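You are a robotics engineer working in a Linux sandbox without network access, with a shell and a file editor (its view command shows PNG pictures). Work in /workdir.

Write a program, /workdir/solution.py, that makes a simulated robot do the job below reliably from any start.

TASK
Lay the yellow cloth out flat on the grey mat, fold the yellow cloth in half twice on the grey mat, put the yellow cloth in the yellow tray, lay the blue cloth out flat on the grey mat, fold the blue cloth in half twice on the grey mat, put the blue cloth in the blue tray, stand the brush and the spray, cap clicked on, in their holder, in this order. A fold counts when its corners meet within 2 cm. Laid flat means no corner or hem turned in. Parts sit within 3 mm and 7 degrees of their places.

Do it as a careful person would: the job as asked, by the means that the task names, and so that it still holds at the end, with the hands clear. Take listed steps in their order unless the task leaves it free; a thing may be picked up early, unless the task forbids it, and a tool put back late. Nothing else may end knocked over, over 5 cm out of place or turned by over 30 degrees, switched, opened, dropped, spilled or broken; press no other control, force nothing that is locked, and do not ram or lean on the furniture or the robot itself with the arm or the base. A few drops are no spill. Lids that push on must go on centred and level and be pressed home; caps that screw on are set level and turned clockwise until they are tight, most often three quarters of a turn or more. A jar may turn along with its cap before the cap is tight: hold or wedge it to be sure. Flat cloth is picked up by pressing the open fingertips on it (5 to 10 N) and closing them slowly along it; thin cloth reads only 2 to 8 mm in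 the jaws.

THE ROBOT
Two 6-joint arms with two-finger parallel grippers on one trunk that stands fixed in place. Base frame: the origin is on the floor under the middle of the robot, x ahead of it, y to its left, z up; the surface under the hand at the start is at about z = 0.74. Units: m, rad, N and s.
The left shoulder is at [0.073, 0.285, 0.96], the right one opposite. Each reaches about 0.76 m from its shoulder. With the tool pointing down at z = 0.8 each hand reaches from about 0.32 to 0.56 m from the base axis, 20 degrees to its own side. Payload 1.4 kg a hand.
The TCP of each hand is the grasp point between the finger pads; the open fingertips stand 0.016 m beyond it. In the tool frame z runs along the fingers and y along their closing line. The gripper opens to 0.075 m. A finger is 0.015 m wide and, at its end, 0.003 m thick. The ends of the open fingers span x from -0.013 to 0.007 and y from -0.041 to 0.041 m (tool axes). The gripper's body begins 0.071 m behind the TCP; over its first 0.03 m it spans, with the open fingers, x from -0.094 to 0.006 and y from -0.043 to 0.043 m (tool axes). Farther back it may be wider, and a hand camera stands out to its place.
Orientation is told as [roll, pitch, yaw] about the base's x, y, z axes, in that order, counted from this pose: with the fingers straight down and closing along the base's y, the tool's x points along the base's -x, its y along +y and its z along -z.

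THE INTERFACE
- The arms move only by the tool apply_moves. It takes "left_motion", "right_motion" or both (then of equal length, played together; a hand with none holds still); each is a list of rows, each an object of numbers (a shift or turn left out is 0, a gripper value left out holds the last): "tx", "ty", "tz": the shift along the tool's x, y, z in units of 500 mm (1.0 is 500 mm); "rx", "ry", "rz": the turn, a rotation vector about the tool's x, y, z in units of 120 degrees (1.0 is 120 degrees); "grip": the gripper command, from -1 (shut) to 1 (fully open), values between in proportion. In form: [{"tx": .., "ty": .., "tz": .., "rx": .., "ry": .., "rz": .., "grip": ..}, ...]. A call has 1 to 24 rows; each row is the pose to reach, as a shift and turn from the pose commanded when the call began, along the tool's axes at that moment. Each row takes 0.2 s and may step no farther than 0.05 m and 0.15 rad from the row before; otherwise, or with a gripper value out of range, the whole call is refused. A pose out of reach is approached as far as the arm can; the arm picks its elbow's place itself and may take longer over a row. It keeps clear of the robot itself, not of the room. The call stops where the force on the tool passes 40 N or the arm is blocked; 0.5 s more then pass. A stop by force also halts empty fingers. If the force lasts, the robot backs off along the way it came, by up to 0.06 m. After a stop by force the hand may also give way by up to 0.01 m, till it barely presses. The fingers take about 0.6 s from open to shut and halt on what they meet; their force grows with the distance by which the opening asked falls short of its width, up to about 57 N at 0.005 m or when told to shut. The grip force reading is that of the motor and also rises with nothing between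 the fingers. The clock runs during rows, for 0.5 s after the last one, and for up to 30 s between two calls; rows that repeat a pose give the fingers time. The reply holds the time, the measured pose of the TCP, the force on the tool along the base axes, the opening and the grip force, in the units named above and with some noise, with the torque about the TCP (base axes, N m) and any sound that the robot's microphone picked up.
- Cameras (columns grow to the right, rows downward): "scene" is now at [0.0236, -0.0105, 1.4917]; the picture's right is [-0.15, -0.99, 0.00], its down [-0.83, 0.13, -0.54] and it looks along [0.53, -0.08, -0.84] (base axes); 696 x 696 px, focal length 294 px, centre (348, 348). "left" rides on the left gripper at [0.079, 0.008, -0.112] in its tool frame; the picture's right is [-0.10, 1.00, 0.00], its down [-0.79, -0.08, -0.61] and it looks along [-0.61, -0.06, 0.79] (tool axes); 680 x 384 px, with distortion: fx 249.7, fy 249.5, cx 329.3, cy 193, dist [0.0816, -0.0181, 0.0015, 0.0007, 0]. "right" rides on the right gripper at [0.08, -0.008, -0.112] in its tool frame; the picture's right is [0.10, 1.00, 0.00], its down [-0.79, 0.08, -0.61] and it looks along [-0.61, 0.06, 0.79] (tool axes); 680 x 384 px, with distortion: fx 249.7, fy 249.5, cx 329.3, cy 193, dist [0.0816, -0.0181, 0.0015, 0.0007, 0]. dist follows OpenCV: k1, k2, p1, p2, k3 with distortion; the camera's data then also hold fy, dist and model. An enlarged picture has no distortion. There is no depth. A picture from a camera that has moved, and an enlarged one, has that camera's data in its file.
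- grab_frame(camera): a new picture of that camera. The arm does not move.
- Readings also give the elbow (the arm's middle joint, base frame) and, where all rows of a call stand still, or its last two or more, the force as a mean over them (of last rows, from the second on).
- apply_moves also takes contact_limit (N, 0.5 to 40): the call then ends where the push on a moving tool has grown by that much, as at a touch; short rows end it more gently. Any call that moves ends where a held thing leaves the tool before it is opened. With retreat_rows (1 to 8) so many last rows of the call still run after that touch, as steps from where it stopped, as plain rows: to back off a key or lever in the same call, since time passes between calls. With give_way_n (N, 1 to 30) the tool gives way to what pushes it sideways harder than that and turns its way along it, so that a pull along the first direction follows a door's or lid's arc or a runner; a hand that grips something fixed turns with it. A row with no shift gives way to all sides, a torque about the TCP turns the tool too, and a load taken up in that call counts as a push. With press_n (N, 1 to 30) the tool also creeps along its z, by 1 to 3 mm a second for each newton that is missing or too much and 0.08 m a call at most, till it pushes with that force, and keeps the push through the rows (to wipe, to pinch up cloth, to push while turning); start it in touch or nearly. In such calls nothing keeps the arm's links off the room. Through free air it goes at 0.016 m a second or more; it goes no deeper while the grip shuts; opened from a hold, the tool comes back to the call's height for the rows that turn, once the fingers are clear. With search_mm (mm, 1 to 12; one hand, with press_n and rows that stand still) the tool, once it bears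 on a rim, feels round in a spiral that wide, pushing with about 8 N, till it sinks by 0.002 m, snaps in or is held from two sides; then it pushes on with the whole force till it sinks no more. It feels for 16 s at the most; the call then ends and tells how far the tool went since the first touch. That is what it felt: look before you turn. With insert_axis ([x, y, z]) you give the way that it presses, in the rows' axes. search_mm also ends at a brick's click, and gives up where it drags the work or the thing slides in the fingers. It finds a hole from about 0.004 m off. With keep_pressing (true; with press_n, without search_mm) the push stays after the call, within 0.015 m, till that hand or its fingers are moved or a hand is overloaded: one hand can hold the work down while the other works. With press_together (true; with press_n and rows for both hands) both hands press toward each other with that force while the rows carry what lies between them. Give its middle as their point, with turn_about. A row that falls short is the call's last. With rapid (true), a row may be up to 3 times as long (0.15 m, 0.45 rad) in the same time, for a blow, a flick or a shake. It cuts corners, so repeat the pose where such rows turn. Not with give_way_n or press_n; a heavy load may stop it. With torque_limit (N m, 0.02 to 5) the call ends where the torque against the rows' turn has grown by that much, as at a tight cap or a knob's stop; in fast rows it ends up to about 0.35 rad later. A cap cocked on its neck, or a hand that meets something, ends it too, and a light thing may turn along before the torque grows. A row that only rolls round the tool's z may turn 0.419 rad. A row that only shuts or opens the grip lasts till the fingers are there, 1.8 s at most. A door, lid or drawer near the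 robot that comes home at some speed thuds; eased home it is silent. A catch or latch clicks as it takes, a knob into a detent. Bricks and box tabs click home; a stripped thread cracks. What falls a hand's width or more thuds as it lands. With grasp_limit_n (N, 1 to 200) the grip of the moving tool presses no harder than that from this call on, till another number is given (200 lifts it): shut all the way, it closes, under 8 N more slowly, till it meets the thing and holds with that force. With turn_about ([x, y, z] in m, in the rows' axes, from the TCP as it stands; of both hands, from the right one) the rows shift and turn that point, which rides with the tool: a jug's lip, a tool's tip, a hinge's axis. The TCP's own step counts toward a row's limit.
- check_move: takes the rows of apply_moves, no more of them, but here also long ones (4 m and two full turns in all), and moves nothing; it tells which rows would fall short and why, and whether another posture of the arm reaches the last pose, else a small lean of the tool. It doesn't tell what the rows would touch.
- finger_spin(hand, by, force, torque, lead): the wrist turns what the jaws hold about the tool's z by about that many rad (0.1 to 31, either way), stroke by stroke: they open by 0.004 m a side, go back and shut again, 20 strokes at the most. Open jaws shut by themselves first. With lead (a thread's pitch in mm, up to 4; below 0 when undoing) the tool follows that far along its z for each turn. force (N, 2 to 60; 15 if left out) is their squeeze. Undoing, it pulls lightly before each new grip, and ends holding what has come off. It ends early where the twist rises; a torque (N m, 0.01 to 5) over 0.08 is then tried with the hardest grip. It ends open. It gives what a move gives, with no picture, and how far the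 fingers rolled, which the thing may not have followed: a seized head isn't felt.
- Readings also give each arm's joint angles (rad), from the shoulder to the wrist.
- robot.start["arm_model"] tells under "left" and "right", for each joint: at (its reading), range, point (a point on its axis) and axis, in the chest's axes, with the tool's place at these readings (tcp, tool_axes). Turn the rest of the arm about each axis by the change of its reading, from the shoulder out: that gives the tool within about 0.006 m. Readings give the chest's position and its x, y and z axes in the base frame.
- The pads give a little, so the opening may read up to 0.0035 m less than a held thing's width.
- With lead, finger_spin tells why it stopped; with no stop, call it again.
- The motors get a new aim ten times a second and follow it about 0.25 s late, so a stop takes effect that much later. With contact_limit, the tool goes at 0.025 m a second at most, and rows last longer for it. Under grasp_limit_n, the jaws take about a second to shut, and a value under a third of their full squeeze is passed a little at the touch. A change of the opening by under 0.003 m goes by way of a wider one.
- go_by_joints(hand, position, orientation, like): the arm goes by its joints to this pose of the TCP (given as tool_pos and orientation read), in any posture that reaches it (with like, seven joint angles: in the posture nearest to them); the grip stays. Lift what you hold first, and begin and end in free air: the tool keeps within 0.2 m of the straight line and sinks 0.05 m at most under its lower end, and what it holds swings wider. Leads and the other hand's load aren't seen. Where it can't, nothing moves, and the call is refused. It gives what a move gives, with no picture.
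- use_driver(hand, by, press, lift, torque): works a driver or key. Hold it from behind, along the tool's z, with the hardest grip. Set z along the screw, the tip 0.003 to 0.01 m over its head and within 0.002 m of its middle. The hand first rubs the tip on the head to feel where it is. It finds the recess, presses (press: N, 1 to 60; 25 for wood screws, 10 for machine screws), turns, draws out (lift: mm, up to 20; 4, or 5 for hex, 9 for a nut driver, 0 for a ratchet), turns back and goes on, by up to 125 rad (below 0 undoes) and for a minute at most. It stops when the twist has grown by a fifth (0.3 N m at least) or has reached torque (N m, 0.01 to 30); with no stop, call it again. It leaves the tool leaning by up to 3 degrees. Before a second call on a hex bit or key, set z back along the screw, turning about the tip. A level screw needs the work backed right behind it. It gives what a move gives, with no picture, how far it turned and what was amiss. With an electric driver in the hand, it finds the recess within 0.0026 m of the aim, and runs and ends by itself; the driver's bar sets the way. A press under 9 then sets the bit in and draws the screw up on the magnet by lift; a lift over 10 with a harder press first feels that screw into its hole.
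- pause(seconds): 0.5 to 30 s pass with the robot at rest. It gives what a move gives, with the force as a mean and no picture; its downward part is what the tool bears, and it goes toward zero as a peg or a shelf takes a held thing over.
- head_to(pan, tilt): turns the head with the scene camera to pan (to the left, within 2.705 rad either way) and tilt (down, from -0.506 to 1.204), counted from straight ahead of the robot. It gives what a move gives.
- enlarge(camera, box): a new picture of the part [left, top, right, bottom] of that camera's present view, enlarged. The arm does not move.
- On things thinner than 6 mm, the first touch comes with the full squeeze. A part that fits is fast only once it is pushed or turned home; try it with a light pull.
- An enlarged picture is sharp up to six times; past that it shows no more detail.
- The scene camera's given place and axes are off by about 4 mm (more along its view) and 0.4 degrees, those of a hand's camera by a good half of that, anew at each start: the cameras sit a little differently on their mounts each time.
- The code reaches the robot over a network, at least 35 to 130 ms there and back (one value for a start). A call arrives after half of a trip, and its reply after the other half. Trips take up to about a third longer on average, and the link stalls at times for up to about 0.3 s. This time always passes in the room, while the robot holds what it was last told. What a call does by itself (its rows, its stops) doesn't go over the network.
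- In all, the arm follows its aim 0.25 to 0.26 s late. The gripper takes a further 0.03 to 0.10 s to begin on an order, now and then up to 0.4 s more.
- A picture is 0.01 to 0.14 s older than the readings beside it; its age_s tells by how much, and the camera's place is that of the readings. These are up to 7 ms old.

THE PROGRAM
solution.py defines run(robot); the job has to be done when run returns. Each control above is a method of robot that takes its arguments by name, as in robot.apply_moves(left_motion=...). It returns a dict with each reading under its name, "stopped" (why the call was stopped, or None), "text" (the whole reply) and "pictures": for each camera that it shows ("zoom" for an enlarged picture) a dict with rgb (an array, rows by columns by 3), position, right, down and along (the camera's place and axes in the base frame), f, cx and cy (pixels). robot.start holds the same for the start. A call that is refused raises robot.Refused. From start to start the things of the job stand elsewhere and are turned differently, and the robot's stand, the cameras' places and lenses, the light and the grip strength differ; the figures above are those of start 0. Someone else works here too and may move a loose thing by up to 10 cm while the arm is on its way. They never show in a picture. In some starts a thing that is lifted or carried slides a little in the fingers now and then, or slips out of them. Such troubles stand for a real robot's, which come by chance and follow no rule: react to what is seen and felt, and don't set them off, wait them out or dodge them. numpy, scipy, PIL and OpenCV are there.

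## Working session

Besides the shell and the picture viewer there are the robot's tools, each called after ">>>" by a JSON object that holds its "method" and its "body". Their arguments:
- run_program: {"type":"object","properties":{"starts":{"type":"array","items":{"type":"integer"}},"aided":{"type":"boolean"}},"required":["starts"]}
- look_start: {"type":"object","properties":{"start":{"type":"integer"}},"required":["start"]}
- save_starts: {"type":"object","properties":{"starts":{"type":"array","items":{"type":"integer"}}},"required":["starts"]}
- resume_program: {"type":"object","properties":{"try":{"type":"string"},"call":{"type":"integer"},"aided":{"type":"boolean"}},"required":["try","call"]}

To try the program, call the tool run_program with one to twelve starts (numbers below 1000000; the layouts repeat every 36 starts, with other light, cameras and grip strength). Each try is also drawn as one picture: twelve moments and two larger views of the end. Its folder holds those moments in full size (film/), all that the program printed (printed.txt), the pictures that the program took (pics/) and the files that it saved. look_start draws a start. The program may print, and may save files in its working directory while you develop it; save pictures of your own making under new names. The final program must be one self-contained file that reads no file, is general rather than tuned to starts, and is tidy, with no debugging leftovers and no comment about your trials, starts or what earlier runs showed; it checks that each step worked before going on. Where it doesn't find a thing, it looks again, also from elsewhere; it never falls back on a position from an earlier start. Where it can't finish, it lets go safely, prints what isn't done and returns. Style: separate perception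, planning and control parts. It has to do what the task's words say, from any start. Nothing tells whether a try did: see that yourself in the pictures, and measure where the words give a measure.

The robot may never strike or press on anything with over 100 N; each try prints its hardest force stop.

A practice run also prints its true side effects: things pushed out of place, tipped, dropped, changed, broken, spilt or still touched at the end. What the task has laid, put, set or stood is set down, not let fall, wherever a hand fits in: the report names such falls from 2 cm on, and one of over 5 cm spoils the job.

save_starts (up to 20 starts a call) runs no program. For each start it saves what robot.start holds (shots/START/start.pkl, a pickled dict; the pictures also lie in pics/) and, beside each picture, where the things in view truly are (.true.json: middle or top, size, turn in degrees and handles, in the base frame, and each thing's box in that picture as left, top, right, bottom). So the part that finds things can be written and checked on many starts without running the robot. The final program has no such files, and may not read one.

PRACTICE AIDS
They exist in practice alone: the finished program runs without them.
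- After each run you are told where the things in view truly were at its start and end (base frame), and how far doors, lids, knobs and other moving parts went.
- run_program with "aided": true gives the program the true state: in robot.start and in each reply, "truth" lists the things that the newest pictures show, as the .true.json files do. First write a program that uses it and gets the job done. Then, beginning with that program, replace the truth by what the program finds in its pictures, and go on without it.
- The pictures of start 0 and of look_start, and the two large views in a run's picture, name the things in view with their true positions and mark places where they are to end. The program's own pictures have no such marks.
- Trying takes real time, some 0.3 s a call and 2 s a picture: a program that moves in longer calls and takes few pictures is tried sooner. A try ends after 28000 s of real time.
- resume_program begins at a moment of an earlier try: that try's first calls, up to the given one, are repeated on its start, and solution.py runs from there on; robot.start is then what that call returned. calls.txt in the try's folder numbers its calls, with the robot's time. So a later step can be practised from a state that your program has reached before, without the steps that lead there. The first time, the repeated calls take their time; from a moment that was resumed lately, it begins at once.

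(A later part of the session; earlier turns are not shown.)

```bash
cd /workdir && sed -n 20,38p runs/049_start18/log.txt | cut -c1-210; echo; sed -n 22,57p runs/049_start11/log.txt | cut -c1-210; echo; sed -n 19,72p runs/049_start28/log.txt | cut -c1-210
```

```text
STEP OK [#62 t=71.8 real=150]
look {'brush': 'err[0.3, 0.5, -1.0] tilt0', 'spray': 'err[0.8, -1.5, 0.0] tilt0', 'cap': 'err[0.3, -0.5, 0.5] tilt0'} [#63 t=71.8 real=155]
  sight cap expected err[0.3, -0.5, 0.5] tilt0 seen ([-6.1, -0.9, 0.0], 'err[-5.8, -1.5, 0.5] tilt0', 1.0)
  sight cap expected err[-5.8, -1.5, 0.5] tilt0 seen ([-0.4, -0.4, 0.0], 'err[-6.1, -1.8, 0.5] tilt0', 1.0)
 took cap [-4.7 -1.8 43.1] [ 0.274  0.008 -0.962] r [ 0.261 -0.399] z=30.4 tilt=1.2 w=11.2 g=50 F=[ 3.  1. 20.] t=86.6 #73
look {'brush': 'err[0.3, 0.5, -1.0] tilt0', 'spray': 'err[0.9, -1.2, 0.0] tilt0', 'cap': 'err[0.1, -1.0, 0.5] tilt0'} [#77 t=91.4 real=194]
  sight cap expected err[0.1, -1.0, 0.5] tilt0 seen ([-5.9, -0.6, 0.0], 'err[-5.8, -1.6, 0.5] tilt0', 1.0)
  sight cap expected err[-5.8, -1.6, 0.5] tilt0 seen ([0.5, 0.5, 0.0], 'err[-5.3, -1.1, 0.5] tilt0', 1.0)
 took cap [-5.9 -3.2 43. ] [ 0.278  0.014 -0.961] r [ 0.266 -0.389] z=30.2 tilt=1.5 w=11.0 g=50 F=[ 1.  0. 22.] t=105.9 #87
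look {'brush': 'err[0.3, 0.5, -1.0] tilt0', 'spray': 'err[0.7, -1.3, 0.0] tilt0', 'cap': 'err[1.9, -3.1, -2.6] tilt0'} [#91 t=111.1 real=242]
 aside spray [ 0.4206 -0.1513  0.74  ] False
  sight spray expected err[0.7, -1.3, 0.0] tilt0 seen ([-3.7, -2.1, 0.0], 'err[-2.9, -3.3, 0.0] tilt0', 1.0)
  sight spray expected err[-2.9, -3.3, 0.0] tilt0 seen ([-0.2, 1.5, 0.0], 'err[-3.1, -1.9, 0.0] tilt0', 1.0)
 took spray [ 5.3  0.3 47.6] [-0.103  0.001 -0.995] r [ 0.324 -0.436] z=31.1 tilt=0.1 w=30.6 g=51 F=[-3.  0.  1.] t=129.6 #99
 carried r [ 0.422 -0.153] z=59.4 tilt=-0.1 w=30.6 g=50 F=[-1. -0.  1.] t=133.2 #100
  released [-0.1 -0.6 -0.2] r [ 0.422 -0.152] z=31.4 tilt=-0.1 w=53.9 g=0 F=[ 1. -1.  0.] t=137.2 #103
look {'brush': 'err[0.3, 0.5, -1.0] tilt0', 'spray': 'err[1.3, -0.7, 0.0] tilt0', 'cap': 'err[0.4, -0.3, 0.5] tilt0'} [#106 t=141.4 real=292]
FAILED the cap is not clicked on the spray
look {'brush': 'err[0.3, 0.5, -1.0] tilt0', 'spray': 'err[1.3, -0.8, 0.0] tilt0', 'cap': 'err[0.5, -0.4, 0.5] tilt0'} [#107 t=141.4 real=296]

STEP OK [#64 t=74.3 real=163]
look {'brush': 'err[2.3, -0.3, -1.0] tilt0', 'spray': 'err[1.3, -0.7, 0.0] tilt0', 'cap': 'err[0.2, -0.7, 0.5] tilt0'} [#65 t=74.3 real=167]
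  sight cap expected err[0.2, -0.7, 0.5] tilt0 seen ([-0.4, -0.6, 0.0], 'err[-0.2, -1.4, 0.5] tilt0', 1.0)
  sight cap expected err[-0.2, -1.4, 0.5] tilt0 seen ([-0.4, -0.9, 0.0], 'err[-0.6, -2.3, 0.5] tilt0', 0.93)
 took cap [ 5.5  1.1 21.6] [-0.201  0.    -0.98 ] r [ 0.34  -0.313] z=6.4 tilt=0.1 w=22.8 g=54 F=[1. 1. 0.] t=88.2 #75
 carried r [ 0.355 -0.37 ] z=112.2 tilt=-0.2 w=22.8 g=54 F=[2. 0. 0.] t=91.2 #76
  held cap expected err[-0.1, -2.1, 1.1] tilt0 seen ([-0.4, 0.6, 0.0], 'err[-0.5, -1.5, 1.1] tilt0', 0.5)
  sight spray expected err[-42.7, 37.3, 30.0] tilt90 seen None
  collar None
  released [-0.1 -0.4 -0. ] r [ 0.34  -0.313] z=5.9 tilt=0.0 w=44.9 g=0 F=[-0.  0.  0.] t=97.5 #84
look {'brush': 'err[2.3, -0.3, -1.0] tilt0', 'spray': 'err[-22.1, 19.1, 30.0] tilt90', 'cap': 'err[0.5, -0.1, 0.5] tilt0'} [#87 t=101.1 real=222]
  sight cap expected err[0.5, -0.1, 0.5] tilt0 seen ([-1.0, -0.3, 0.0], 'err[-0.5, -0.4, 0.5] tilt0', 1.0)
  sight cap expected err[-0.5, -0.4, 0.5] tilt0 seen ([0.1, -0.5, 0.0], 'err[-0.3, -0.9, 0.5] tilt0', 0.87)
 took cap [ 2.3 -1.  21.5] [-0.095  0.002 -0.995] r [ 0.337 -0.31 ] z=4.8 tilt=-0.0 w=22.3 g=54 F=[-1. -1.  1.] t=110.8 #95
 carried r [ 0.375 -0.388] z=110.5 tilt=-0.1 w=22.3 g=54 F=[ 4.  0. -1.] t=113.6 #96
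  held cap expected err[-1.3, -1.2, -0.3] tilt0 seen ([1.0, 0.0, 0.0], 'err[-0.4, -1.2, -0.3] tilt0', 0.47)
  sight spray expected err[-22.1, 19.1, 30.0] tilt90 seen ([-0.8, -1.5, 0.0], 'err[-22.9, 17.7, 30.0] tilt90', 0.52)
  collar [0. 0.]
  hover [ -0.2  -0.7 -16.6] r [ 0.372 -0.389] z=87.8 tilt=-0.0 w=22.3 g=54 F=[ 0. -0.  3.] t=115.6 #101
  hover [ -0.4   0.4 -16.7] r [ 0.372 -0.39 ] z=88.0 tilt=0.0 w=22.3 g=54 F=[1. 0. 2.] t=117.3 #102
  down [-0.4 -0.   1.4] r [ 0.372 -0.39 ] z=69.9 tilt=-0.0 w=22.3 g=54 F=[-0.  0.  2.] t=118.7 #103 err[-0.5, -1.3, 0.1] tilt0
  held cap expected err[-0.5, -1.3, 0.1] tilt0 seen ([0.1, -0.2, 0.0], 'err[-0.4, -1.5, 0.1] tilt0', 0.5)
   TRUE cap-spray [-22.  19.  63.] 0 90
  pushed 20.0 [ -8.2   2.3 -13.1] r [ 0.364 -0.387] z=56.9 tilt=-0.1 w=22.3 g=54 F=[ 2.  0. -3.] t=120.7 #106
  pushed 30.0 [ -8.8   0.4 -14.2] r [ 0.363 -0.389] z=55.8 tilt=-0.3 w=22.3 g=54 F=[ 0.  1. -2.] t=122.4 #107
  released [-0.1 -0.   0.1] r [ 0.363 -0.39 ] z=56.0 tilt=-0.3 w=44.3 g=0 F=[-1.  1.  0.] t=124.1 #109
look {'brush': 'err[2.3, -0.3, -1.0] tilt0', 'spray': 'err[-18.9, 22.2, 30.0] tilt90', 'cap': 'err[1.1, -0.5, -0.6] tilt90'} [#112 t=127.4 real=293]
 aside spray [ 0.4212 -0.098   0.74  ] False
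  sight spray expected err[-18.9, 22.2, 30.0] tilt90 seen ([2.7, 3.3, 0.0], 'err[-16.3, 25.4, 30.0] tilt90', 0.52)
  sight spray expected err[-15.3, 26.4, 30.0] tilt90 seen ([-0.3, 0.8, 0.0], 'err[-15.5, 27.3, 30.0] tilt90', 0.48)
 took spray [10.  -0.5 45.5] [-0.203  0.002 -0.979] r [ 0.395 -0.368] z=32.0 tilt=-0.4 w=0.3 g=38 F=[-1. -1.  3.] t=144.5 #120
look {'brush': 'err[2.3, -0.3, -1.0] tilt0', 'spray': 'err[-24.4, 15.7, 0.0] tilt90', 'cap': 'err[1.2, -0.5, -0.6] tilt90'} [#124 t=149.3 real=335]
FAILED the cap is not clicked on the spray
look {'brush': 'err[2.3, -0.3, -1.0] tilt0', 'spray': 'err[-0.6, 0.8, 0.0] tilt90', 'cap': 'err[1.2, -0.2, -0.6] tilt90'} [#125 t=149.3 real=350]
FAILED the hand has no way to the spray
look {'brush': 'err[2.3, -0.3, -1.0] tilt0', 'spray': 'err[-0.6, 0.8, 0.0] tilt90', 'cap': 'err[1.2, -0.1, -0.6] tilt90'} [#126 t=149.3 real=366]

STEP OK [#62 t=73.3 real=144]
look {'brush': 'err[1.2, 0.6, -1.0] tilt0', 'spray': 'err[0.7, -1.4, 0.0] tilt0', 'cap': 'err[0.5, 0.0, 0.5] tilt0'} [#63 t=73.3 real=147]
  sight cap expected err[0.5, 0.0, 0.5] tilt0 seen ([-1.4, -0.9, 0.0], 'err[-0.9, -0.8, 0.5] tilt0', 1.0)
  sight cap expected err[-0.9, -0.8, 0.5] tilt0 seen ([0.1, 0.4, 0.0], 'err[-0.8, -0.4, 0.5] tilt0', 0.83)
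 took cap [ 1.4 -0.1 21.6] [-0.096 -0.001 -0.995] r [ 0.317 -0.216] z=5.7 tilt=-0.2 w=23.0 g=59 F=[-0. -0.  0.] t=87.3 #73
 carried r [ 0.314 -0.301] z=111.6 tilt=-0.2 w=23.0 g=58 F=[ 3.  1. -0.] t=90.3 #74
  held cap expected err[0.5, -0.7, -0.1] tilt0 seen ([-1.1, -0.2, 0.0], 'err[-0.6, -0.9, -0.1] tilt0', 0.47)
  sight spray expected err[0.7, -1.4, 0.0] tilt0 seen ([-1.2, 0.1, 0.0], 'err[-0.5, -1.3, 0.0] tilt0', 1.0)
  collar [0.2 0.1]
  hover [  0.6   0.5 -15.7] r [ 0.311 -0.301] z=87.0 tilt=0.2 w=23.0 g=59 F=[-1.  1.  2.] t=92.6 #79
  hover [ -0.2  -0.1 -15.7] r [ 0.312 -0.3  ] z=86.9 tilt=-0.0 w=23.0 g=58 F=[-2. -0.  1.] t=94.4 #80
   ! 81 apply_moves None ['heard: snap']
  down [ 0.5 -0.7 -1.8] r [ 0.311 -0.3  ] z=73.1 tilt=0.1 w=23.0 g=58 F=[ 1. -1.  5.] t=95.6 #81 err[-0.8, 0.5, -0.7] tilt0
  held cap expected err[-0.8, 0.5, -0.7] tilt0 seen ([0.2, -0.3, 0.0], 'err[-0.6, 0.2, -0.7] tilt0', 0.53)
   TRUE cap-spray [ 0.  0. 37.] 0 0
  pushed 20.0 [ 0.1 -0.1 -0.3] r [ 0.311 -0.3  ] z=72.8 tilt=-0.1 w=23.0 g=58 F=[-3.  0.  8.] t=97.8 #84
  pushed 30.0 [ 0.1 -0.9 -0.3] r [ 0.311 -0.301] z=72.8 tilt=0.1 w=23.0 g=59 F=[-2.  1.  8.] t=99.6 #85
  released [0.1 0.  0. ] r [ 0.312 -0.301] z=73.5 tilt=-0.0 w=44.8 g=0 F=[ 0.  2. -0.] t=101.7 #87
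look {'brush': 'err[1.2, 0.6, -1.0] tilt0', 'spray': 'err[0.5, -0.6, 0.0] tilt0', 'cap': 'err[0.5, -0.6, -2.5] tilt0'} [#90 t=104.9 real=222]
  sight cap expected err[0.5, -0.6, -2.5] tilt0 seen ([0.7, 0.8, 0.0], 'err[1.2, 0.2, -2.5] tilt0', 0.97)
  sight cap expected err[1.2, 0.2, -2.5] tilt0 seen ([0.2, -0.1, 0.0], 'err[1.5, 0.0, -2.5] tilt0', 0.97)
 took cap [ 1.3 -1.  21.8] [-0.099  0.003 -0.995] r [ 0.312 -0.3  ] z=71.4 tilt=0.2 w=22.8 g=59 F=[-1.  0.  2.] t=113.8 #98
 carried r [ 0.311 -0.302] z=109.6 tilt=-0.1 w=22.8 g=59 F=[3. 0. 0.] t=116.5 #99
  held cap expected err[2.1, -1.5, -2.3] tilt1 seen ([-0.0, 0.0, 0.0], 'err[2.0, -1.5, -2.3] tilt1', 0.53)
  sight spray expected err[2.5, -0.6, -38.0] tilt1 seen ([12.4, -2.1, 0.0], 'err[14.9, -2.7, -38.0] tilt1', 0.63)
  collar [0. 0.]
  hover [  0.5  -0.5 -15.1] r [ 0.323 -0.303] z=86.5 tilt=-0.1 w=22.9 g=59 F=[-0.  0.  1.] t=118.7 #104
  hover [  0.9  -0.2 -15.3] r [ 0.323 -0.304] z=86.8 tilt=-0.0 w=22.9 g=59 F=[-0. -0.  2.] t=120.6 #105
  hover [ -0.1  -0.3 -14.8] r [ 0.324 -0.304] z=86.2 tilt=0.1 w=22.9 g=59 F=[1. 1. 2.] t=122.4 #106
  down [-0.8  0.7  0.2] r [ 0.325 -0.305] z=71.2 tilt=0.0 w=22.9 g=59 F=[-0.  0.  4.] t=123.6 #107 err[1.8, -1.4, -2.7] tilt1
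  held cap expected err[1.8, -1.4, -2.7] tilt1 seen ([-0.2, -0.1, 0.0], 'err[1.5, -1.6, -2.7] tilt1', 0.53)
   TRUE cap-spray [ 0.  0. 37.] 1 0
  pushed 20.0 [-0.3  0.5 -0.4] r [ 0.324 -0.304] z=70.8 tilt=-0.0 w=22.9 g=59 F=[-0. -1.  6.] t=125.8 #110
  pushed 30.0 [-0.5 -0.2 -0.3] r [ 0.324 -0.305] z=70.9 tilt=-0.0 w=22.9 g=59 F=[ 0. -0.  5.] t=127.6 #111
  released [-0.   0.3  0. ] r [ 0.324 -0.305] z=71.3 tilt=-0.0 w=44.7 g=0 F=[ 2.  0. -1.] t=129.6 #113
look {'brush': 'err[1.2, 0.6, -1.0] tilt0', 'spray': 'err[0.4, -0.6, 0.0] tilt0', 'cap': 'err[0.4, -0.6, -2.5] tilt0'} [#116 t=133.1 real=284]
  sight cap expected err[0.4, -0.6, -2.5] tilt0 seen ([1.0, 0.9, 0.0], 'err[1.5, 0.3, -2.5] tilt0', 0.97)
  sight cap expected err[1.5, 0.3, -2.5] tilt0 seen ([0.1, -0.0, 0.0], 'err[1.5, 0.3, -2.5] tilt0', 1.0)
 took cap [ 2.8 -0.5 20.7] [-0.194  0.002 -0.981] r [ 0.327 -0.304] z=71.0 tilt=-0.1 w=22.6 g=60 F=[ 1. -1. -0.] t=144.0 #126
 carried r [ 0.325 -0.305] z=109.1 tilt=0.0 w=22.6 g=58 F=[ 2.  1. -0.] t=146.5 #127
  held cap expected err[2.8, -1.7, -1.6] tilt0 seen ([-1.5, -0.2, 0.0], 'err[1.4, -1.9, -1.6] tilt0', 0.53)
  sight spray expected err[3.4, -1.6, -38.0] tilt0 seen ([15.1, -2.0, 0.0], 'err[18.5, -3.6, -38.0] tilt0', 0.62)
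  collar [0. 0.]
  hover [  1.6   0.5 -15.3] r [ 0.339 -0.307] z=85.5 tilt=-0.1 w=22.6 g=58 F=[ 0. -1.  1.] t=149.0 #132
  hover [  0.    0.2 -15.4] r [ 0.341 -0.307] z=85.7 tilt=0.0 w=22.6 g=59 F=[ 1. -0.  1.] t=150.9 #133
  down [-0.2  0.3 -0.2] r [ 0.341 -0.307] z=70.4 tilt=0.0 w=22.6 g=59 F=[-0.  0.  4.] t=152.1 #134 err[1.8, -0.9, -2.3] tilt0
  held cap expected err[1.8, -0.9, -2.3] tilt0 seen ([-0.1, 0.4, 0.0], 'err[1.6, -0.5, -2.3] tilt0', 0.57)
   TRUE cap-spray [ 0.  0. 37.] 0 0
  pushed 20.0 [ 0.1  0.1 -0.2] r [ 0.341 -0.307] z=70.2 tilt=0.0 w=22.6 g=59 F=[-0.  0.  7.] t=154.2 #137
  pushed 30.0 [-0.1 -0.7 -0.4] r [ 0.341 -0.308] z=70.0 tilt=0.0 w=22.6 g=58 F=[-4.  0.  7.] t=156.1 #138
  released [0.1 0.  0. ] r [ 0.341 -0.308] z=70.8 tilt=0.0 w=44.7 g=0 F=[0. 1. 0.] t=158.1 #140
look {'brush': 'err[1.2, 0.6, -1.0] tilt0', 'spray': 'err[0.8, -0.9, 0.0] tilt0', 'cap': 'err[0.8, -0.9, -2.5] tilt0'} [#143 t=161.3 real=340]
FAILED the cap is not clicked on the spray
look {'brush': 'err[1.2, 0.6, -1.0] tilt0', 'spray': 'err[0.9, -0.8, 0.0] tilt0', 'cap': 'err[0.9, -0.8, -2.5] tilt0'} [#144 t=161.3 real=343]
```

```bash
cd /workdir && cat src/35_items.py src/47_itemplan.py
```

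```text
# ----------------------------------------------------------------------------
# Perception: brush, spray, cap and holder
# ----------------------------------------------------------------------------

@dataclass(frozen=True)
class Kind:
    """A round thing, known by the cylinder of one colour that makes its foot."""
    name: str
    colour: str
    radius: float
    coloured: float  # how far up that cylinder goes
    height: float
    grip_height: float


BRUSH = Kind("brush", "brown", 0.011, 0.048, 0.094, 0.043)
SPRAY = Kind("spray", "teal", 0.016, 0.062, 0.095, 0.047)
CAP = Kind("cap", "black", 0.0114, 0.028, 0.028, 0.022)
CAP_SEAT, COLLAR_FOOT, COLLAR_TOP, NOZZLE_TOP = 0.066, 0.0678, 0.078, 0.092  # heights on the spray
COLLAR_RADIUS = 0.0092
HOLDER_HALF, HOLDER_FLOOR, HOLDER_RIM = np.array([0.065, 0.027]), 0.003, 0.022
SOCKETS = {BRUSH: (0.025, 0.016), SPRAY: (-0.0235, 0.021)}  # place along the holder, outer radius


@dataclass
class Body:
    kind: Kind
    foot: np.ndarray
    axis: np.ndarray

    @property
    def stands(self):
        return self.axis[2] > 0.9

    @property
    def middle(self):
        """Of its coloured cylinder."""
        return self.foot + self.axis * self.kind.coloured / 2

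    def balls(self):
        radius = self.kind.radius + 0.003
        return np.array([[*(self.foot + z * self.axis), radius]
                         for z in np.linspace(radius / 2, self.kind.height - radius / 2, int(self.kind.height / 0.01))])

    def box(self, margin=0.003):
        return (self.balls()[:, None, :3] + (self.kind.radius + margin) * np.vstack([np.eye(3), -np.eye(3)])).reshape(-1, 3)


def item_mask(view, colour):
    """Where the picture has this colour, told by its ratio to the table's."""
    rgb = cv2.GaussianBlur(view.rgb, (0, 0), 0.7)
    plain = rgb[::3, ::3][saturation(rgb[::3, ::3]) < 0.25]
    table = np.median(plain[brightness(plain) >= 0.7 * np.percentile(brightness(plain), 97)], axis=0)
    hue, tint, light = np.moveaxis(cv2.cvtColor((rgb / table).astype(np.float32), cv2.COLOR_RGB2HSV), -1, 0)
    return {"brown": (abs(hue - 28) < 13) & (tint > 0.2) & (light > 0.18) & (light < 0.85),
            "teal": (abs(hue - 174) < 18) & (tint > 0.16) & (light > 0.18),
            "red": (abs(wrap(hue - 2, 360)) < 13) & (tint > 0.35) & (light > 0.12),
            "black": (light < 0.46) & (tint * light < 0.05)}[colour].astype(np.uint8)


def picked(image, pixels, outside=0.0):
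    return ndimage.map_coordinates(image, np.moveaxis(pixels, -1, 0)[::-1], order=1, cval=outside, output=float)


def own_mask(view, body):
    """Where the picture has the thing's colour; a black thing is told from its shadow by its own darkness."""
    mask = item_mask(view, body.kind.colour)
    if body.kind.colour == "black":
        grey = cv2.GaussianBlur(view.rgb, (0, 0), 0.7).max(-1)
        mask &= grey < 1.5 * np.median(picked(grey, view.project(np.linspace(body.foot, body.middle, 9))))
    return mask


def silhouette(kind, feet, axis, eye, grow=0.0):
    """For each place of the foot, points on the coloured cylinder's outline as it is seen from eye."""
    sight = eye - feet - axis * kind.coloured / 2
    rise = (sight @ axis)[..., None]
    front = (sight - rise * axis) * np.sign(rise)
    front /= np.linalg.norm(front, axis=-1, keepdims=True)
    marks = [(angle, -grow) for angle in np.linspace(-1.3, 1.3, 9)]
    marks += [(side * np.pi / 2, share * kind.coloured) for side in (-1, 1) for share in np.linspace(0.1, 0.9, 6)]
    if kind.coloured == kind.height:
        marks += [(np.pi + angle, kind.coloured + grow) for angle in np.linspace(-1.3, 1.3, 9)]
    angles, heights = np.array(marks).T[..., None]
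    radial = np.cos(angles) * front[..., None, :] + np.sin(angles) * np.cross(axis, front)[..., None, :]
    return feet[..., None, :] + heights * axis + (kind.radius + grow) * radial


def likeness(view, mask, kind, feet, axis):
    """Near 1 where the mask fills the thing's outline and ends there."""
    inside, outside = (picked(mask, view.project(silhouette(kind, feet, axis, view.pose.p, grow))).mean(-1)
                       for grow in (-0.0025, 0.002))
    return inside - outside


def find_body(view, kind, hidden=None, level=0.0, lying=False, near=None, least=0.62):
    """The thing as it stands on this level, or as it lies there; or None."""
    mask = item_mask(view, kind.colour)
    mask = mask if hidden is None else mask * (hidden == 0)
    rows, columns = np.nonzero(mask[::3, ::3] * (view.rays(np.moveaxis(np.indices(mask.shape)[::-1, ::3, ::3], 0, -1))[..., 2] < -0.2))
    if len(rows) < 5:
        return None
    middles = view.on_level(3 * np.c_[columns, rows], level + (kind.radius if lying else kind.coloured / 2))
    middles = np.unique(np.round(middles / 0.002), axis=0)[:, :2] * 0.002
    if near is not None:
        middles = middles[np.linalg.norm(middles - near[0][:2], axis=1) < near[1]]
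    middles = np.c_[middles, np.full(len(middles), TABLE + level + (kind.radius if lying else kind.coloured / 2))]
    best = (least, None)
    for axis in [np.r_[along(angle), 0.0] for angle in np.radians(np.arange(0, 360, 10))] if lying else [UP]:
        feet = middles - axis * kind.coloured / 2
        scores = likeness(view, mask, kind, feet, axis)
        if len(scores) and scores.max() > best[0]:
            best = (scores.max(), Body(kind, feet[scores.argmax()], axis))
    body = best[1] and refine_body(view, mask & own_mask(view, best[1]), best[1])
    return headed(view, body) if body and lying else body


def headed(view, body):
    """A lying thing, turned end for end if that puts its head where the picture is busier."""
    light = np.log(cv2.GaussianBlur(view.rgb, (0, 0), 1.0).max(-1) + 12.0)
    busy, across = np.hypot(*np.gradient(light)), np.cross(UP, body.axis) * body.kind.radius
    ends = body, Body(body.kind, 2 * body.middle - body.foot, -body.axis)
    return max(ends, key=lambda end: picked(busy, view.project([
        end.foot + way * end.axis + share * across for way in np.linspace(0.75, 1.0, 9) * body.kind.height
        for share in np.linspace(-1.2, 1.2, 13)])).mean())


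def fit_outline(view, mask, outline, reaches):
    """Change three numbers till outline(numbers, grow) runs along the edges that bound the mask.

    Returns the numbers, and which points of the outline have found such an edge.
    """
    light, x = np.log(cv2.GaussianBlur(view.rgb, (0, 0), 1.0).astype(np.float32) + 12), np.zeros(3)
    for reach in reaches:
        pixels = np.array([view.project(outline(x, grow)) for grow in np.linspace(-reach, reach, 31)])
        bounds = (picked(mask, pixels[0]) > 0.5) & (picked(mask, pixels[-1], 1.0) < 0.5)
        step = np.linalg.norm([np.gradient(picked(light[..., k], pixels), axis=0) for k in range(3)], axis=0)
        step *= ndimage.maximum_filter1d(abs(np.gradient(picked(mask, pixels), axis=0)), 11, axis=0) > 0
        weight = np.clip(step - 0.6 * step.max(0), 0, None)[..., None] + 1e-12
        edges, across = (weight * pixels).sum(0) / weight.sum(0), pixels[-1] - pixels[0]
        across *= 2000 * reach / (across ** 2).sum(1, keepdims=True)

        def gaps(x):
            return np.r_[((view.project(outline(x, 0.0)) - edges) * across).sum(1) * bounds, x / 20]

        x = least_squares(gaps, x, loss="cauchy", f_scale=250 * reach).x
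    return x, bounds & (abs(gaps(x)[:-3]) < 0.8)


def refine_body(view, mask, body):
    def shifted(x):
        return Body(body.kind, body.foot + [x[0] / 1000, x[1] / 1000, 0.0], rot([0, 0, x[2] / 30]) @ body.axis)

    def outline(x, grow):
        return silhouette(body.kind, shifted(x).foot, shifted(x).axis, view.pose.p, grow)

    return shifted(fit_outline(view, mask, outline, (0.004, 0.002))[0])


def fit_ring(view, mask, middle, radius):
    """The middle of the level ring near this one whose front arc bounds the mask; or None."""
    arc = np.c_[along(heading(view.pose.p - middle) + np.linspace(-1.4, 1.4, 21)).T, np.zeros(21)]
    x, found = fit_outline(view, mask, lambda x, grow: middle + x * [1, 1, 0] / 1000 + (radius + grow) * arc, (0.005, 0.002))
    return middle + x * [1, 1, 0] / 1000 if found.sum() >= 7 else None


def collar_place(view, spray):
    """Where the spray's collar stands, which the cap must go over."""
    middle = fit_ring(view, 1 - item_mask(view, SPRAY.colour), spray.foot + COLLAR_FOOT * UP, COLLAR_RADIUS)
    return (spray.foot if middle is None else middle)[:2]


def holder_outline(holder, eye, grow=0.0):
    """Points on the plate's outline as it is seen from eye."""
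    corners, points = holder.place(SQUARE * HOLDER_HALF), []
    for a, b in zip(corners, np.roll(corners, -1, 0)):
        edge = unit(b - a)
        height = 0.0 if left_of(edge) @ (eye[:2] - a) < 0 else HOLDER_FLOOR
        points += [at(a + way * edge - grow * left_of(edge), height) for way in np.linspace(0.007, norm(b - a) - 0.007, 20)]
    return np.array(points)


def socket_place(holder, kind):
    return holder.place([SOCKETS[kind][0], 0.0])


def find_holder(view, guess=None):
    """The red plate, with its x toward the small socket; or None."""
    mask, reaches = item_mask(view, "red"), (0.005, 0.002)
    if guess is None:
        count, labels, stats, _ = cv2.connectedComponentsWithStats(mask)
        if count < 2:
            return None
        pixels = np.argwhere(labels == 1 + stats[1:, cv2.CC_STAT_AREA].argmax())[:, ::-1]
        places = view.on_level(pixels, HOLDER_FLOOR)[:, :2]
        middle = (np.percentile(places, 2, axis=0) + np.percentile(places, 98, axis=0)) / 2
        guess = Square(middle, wrap(heading(np.linalg.eigh(np.cov(places.T))[1][:, 1]), np.pi))
        reaches = (0.018, 0.01) + reaches

    def shifted(x):
        return Square(guess.middle + x[:2] / 1000, guess.yaw + x[2] / 60)

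    x, found = fit_outline(view, mask, lambda x, grow: holder_outline(shifted(x), view.pose.p, grow), reaches)
    return shifted(x) if found.reshape(2, 2, -1).sum((0, 2)).min() >= 6 and found.sum() >= 20 else None


def stands_in(view, kind, place):
    """Whether the thing's colour shows upright over the rim of the socket at this place."""
    mask, side = item_mask(view, kind.colour), left_of(unit(place - view.pose.p[:2]))
    inside, outside = (picked(mask, view.project([at(place + way * reach * side, z) for way in (-1, 1)
                                                  for z in np.linspace(0.022, 0.036, 5)])).mean()
                       for reach in (kind.radius - 0.007, kind.radius + 0.006))
    return inside - outside > 0.45


def cap_on(view, spray):
    """The cap, if the spray wears it: on its seat, or caught on the collar."""
    front = np.r_[unit(view.pose.p[:2] - spray.foot[:2]), 0.0] * CAP.radius
    black = [picked(item_mask(view, CAP.colour), view.project(spray.foot + front + np.outer(heights, spray.axis))).mean() > 0.6
             for heights in (np.linspace(0.084, 0.094, 6), np.linspace(0.07, 0.075, 6))]
    return Body(CAP, spray.foot + (CAP_SEAT if black[1] else COLLAR_TOP) * spray.axis, spray.axis) if black[0] else None


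def clutter_balls(view, mat, known):
    """Low balls for whatever dark thing lies on the table beyond the trays, besides the known ones."""
    mask = item_mask(view, "black")
    for body in known:
        mask &= 1 - hull_mask(view, body.box(0.006))
    grid = Grid(view.on_level(np.array(mask.shape[::-1]) / 2), 0.3, 0.008)
    points = grid.points(0.01)[view.sample(cv2.erode(mask, np.ones((7, 7), np.uint8)), grid.points(0.01)) > 0]
    points = points[points[:, 1] < mat.middle[1] - 0.44]
    return np.c_[points, np.full(len(points), 0.008)]



# ----------------------------------------------------------------------------
# Planning: moving the brush, the spray and its cap
# ----------------------------------------------------------------------------

ITEM_HAND, ITEM_GAP, JAW_PLAY = "right", 0.004, 0.022
STEEPEST = -0.35  # the lean below which the hand's camera sees a standing thing only from its top


@dataclass
class Seat:
    """Where a thing's foot is to stand; heights are above the table."""
    foot: np.ndarray
    rim: float  # where it catches if it is off its place
    entry: float  # from where it goes straight down
    on: tuple = ()  # the name of the thing that it goes onto
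    force: float = 0.0  # that presses it home

    @property
    def floor(self):
        return self.foot[2] - TABLE

    @property
    def is_narrow(self):
        return self.rim > self.floor


def socket_seat(holder, kind):
    return Seat(at(socket_place(holder, kind), HOLDER_FLOOR), HOLDER_RIM, HOLDER_RIM + 0.015)


def cap_seat(spray):
    base = spray.foot[2] - TABLE
    return Seat(spray.foot + CAP_SEAT * UP, base + COLLAR_TOP, base + NOZZLE_TOP + 0.014, (SPRAY.name,), 20.0)


@dataclass
class Transfer:
    """How the hand takes a round thing and brings it upright over its place."""
    before: Pose
    grasp: Pose
    way: list
    after: np.ndarray  # the shift by which the hand leaves
    seat: Seat
    blind: bool  # whether the hand's camera may not know the thing from there


def holder_balls(holder):
    return np.vstack([[[*at(socket_place(holder, kind) + radius * along(angle), HOLDER_RIM - 0.002), 0.001]
                       for angle in np.arange(0, 2 * np.pi, 0.5)] for kind, (_, radius) in SOCKETS.items()])


def in_hand(body, pose):
    """The thing in the tool's axes."""
    return Body(body.kind, pose.R.T @ (body.foot - pose.p), pose.R.T @ body.axis)


def carried(held, pose):
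    return Body(held.kind, pose.p + pose.R @ held.foot, pose.R @ held.axis)


def placing(held, foot, axes):
    """The pose, turned nearly like axes, at which the held thing stands upright with its foot there."""
    axes = rot(np.cross(axes @ held.axis, UP)) @ axes
    return Pose(foot - axes @ held.foot, axes)


def grasps(room, body):
    """Poses that take the thing across its axis, with their costs and the hand's lean once the thing stands."""
    middle = body.foot + body.kind.grip_height * body.axis
    if body.stands:
        bearing = azimuth(room, ITEM_HAND, middle)
        return [(0.1 * turn ** 2 + 2 * (lean - 0.2) ** 2, Pose(middle, tool_axes(bearing + turn, lean)), lean)
                for turn in np.arange(-1.8, 1.9, 0.3) for lean in np.arange(-0.6, 0.9, 0.1)]
    return [(abs(lean - 0.8), Pose(at(middle, 0.02), tool_axes(heading(way * body.axis), -way * lean)), way * (np.pi / 2 - lean))
            for way in (1, -1) for lean in np.arange(0.3, 1.2, 0.1)]


def tightness(room, kind, poses, ignore):
    """A cost for the hand's nearness to things and to its joints' ends at these poses; None if it cannot be there."""
    margin = min(room.arms[ITEM_HAND].margin(pose) for pose in poses)
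    if margin < 0.08:
        return None
    gap = min(room.gap(ITEM_HAND, pose, 2 * kind.radius + JAW_PLAY, ignore) for pose in poses)
    return None if gap < ITEM_GAP else 60 * max(0.0, 0.018 - gap) + 2 * max(0.0, 0.2 - margin)


def leaving(room, kind, pose, ignore):
    """The cheapest shift that takes the open fingers clear of the thing they are around, and its cost; or None."""
    options = []
    for share in (1.0, 0.5, 0.0):
        shift = unit(UP - share * (UP + pose.R[:, 2])) * (kind.height - kind.grip_height + 0.03)
        cost = tightness(room, kind, [pose, pose.moved(shift / 2), pose.moved(shift)], ignore)
        options += [] if cost is None else [(cost + 0.1 * (1 - share), shift)]
    return min(options, key=lambda option: option[0], default=None)


def carrying(room, held, grasp, above, ignore):
    """The lowest way from the grasp to the pose above the place that keeps hand and thing clear; or None."""
    others = np.vstack([balls for name, balls in room.things.items() if name != held.kind.name])
    for height in np.arange(0.035, 0.14, 0.02):
        rises = [max(0.0, TABLE + height - carried(held, pose).foot[2]) for pose in (grasp, above)]
        ends = [room.raised(ITEM_HAND, pose, rise * UP, least=ITEM_GAP, ignore=ignore) for pose, rise in zip((grasp, above), rises)]
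        if not all(ends):
            return None
        for bulge in (0.0, 0.04, 0.08):
            outward = np.r_[bulge * along(azimuth(room, ITEM_HAND, (grasp.p + above.p) / 2)), 0.0]
            way = [ends[0].towards(ends[1], share).moved(4 * share * (1 - share) * outward) for share in np.linspace(0, 1, 9)]
            if all(clearance(carried(held, pose).balls(), others) > 0.002 for pose in way[1:-1]) and \
                    room.allows(ITEM_HAND, *way[1:-1], least=0.008, opening=2 * held.kind.radius, ignore=ignore[:1]):
                return way[::2] + [above]
    return None


def plan_transfer(room, body, seat):
    """Take the thing and stand it on its seat; or None."""
    kind, ignore, entry = body.kind, (body.kind.name, *seat.on), (seat.entry - seat.floor) * UP
    bearing, options, plans = azimuth(room, ITEM_HAND, seat.foot), [], []
    for cost, grasp, lean in grasps(room, body):
        before = (lean > STEEPEST or not seat.is_narrow) and leaving(room, kind, grasp, ignore)
        options += [(cost + before[0], grasp, before[1], lean)] if before else []
    for cost, grasp, before, lean in sorted(options, key=lambda option: option[0])[:25]:
        if len(plans) >= 3:
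            break
        held, ends = in_hand(body, grasp), []
        for turn in np.arange(-1.8, 1.9, 0.3):
            end = placing(held, seat.foot, tool_axes(bearing + turn, lean))
            swing = norm(rot_vector(end.R @ grasp.R.T))
            above = tightness(room, kind, [end.moved(entry)], ignore) if swing < 2.8 else None
            after = above is not None and leaving(room, kind, end, ignore)
            ends += [(after[0] + above + 0.1 * turn ** 2 + 0.1 * swing, end, after[1])] if after else []
        for more, end, after in sorted(ends, key=lambda option: option[0])[:3]:
            way = carrying(room, held, grasp, end.moved(entry), ignore)
            if way and all(room.way_in({ITEM_HAND: pose}) is not None for pose in (grasp.moved(before), end.moved(after))):
                plans.append((cost + more, Transfer(grasp.moved(before), grasp, way, after, seat, body.stands and lean < STEEPEST)))
                break
    return min(plans, key=lambda plan: plan[0])[1] if plans else None


def plan_setting_aside(room, body, others):
    """Stand the thing on the free table beside the mat, where the hand has room; or None."""
    places = [room.mat.place([x, y]) for y in (-0.21, -0.29) for x in (-0.01, -0.06, -0.11)]
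    places += [room.mat.place([x, -0.1]) for x in (0.0, -0.08)] * (body.kind is not CAP)
    plans = (plan_transfer(room, body, Seat(at(place), 0.0, 0.03)) for place in places
             if place[0] > 0.31 and all(norm(other.foot[:2] - place) > 0.075 for other in others))
    return next(filter(None, plans), None)
```

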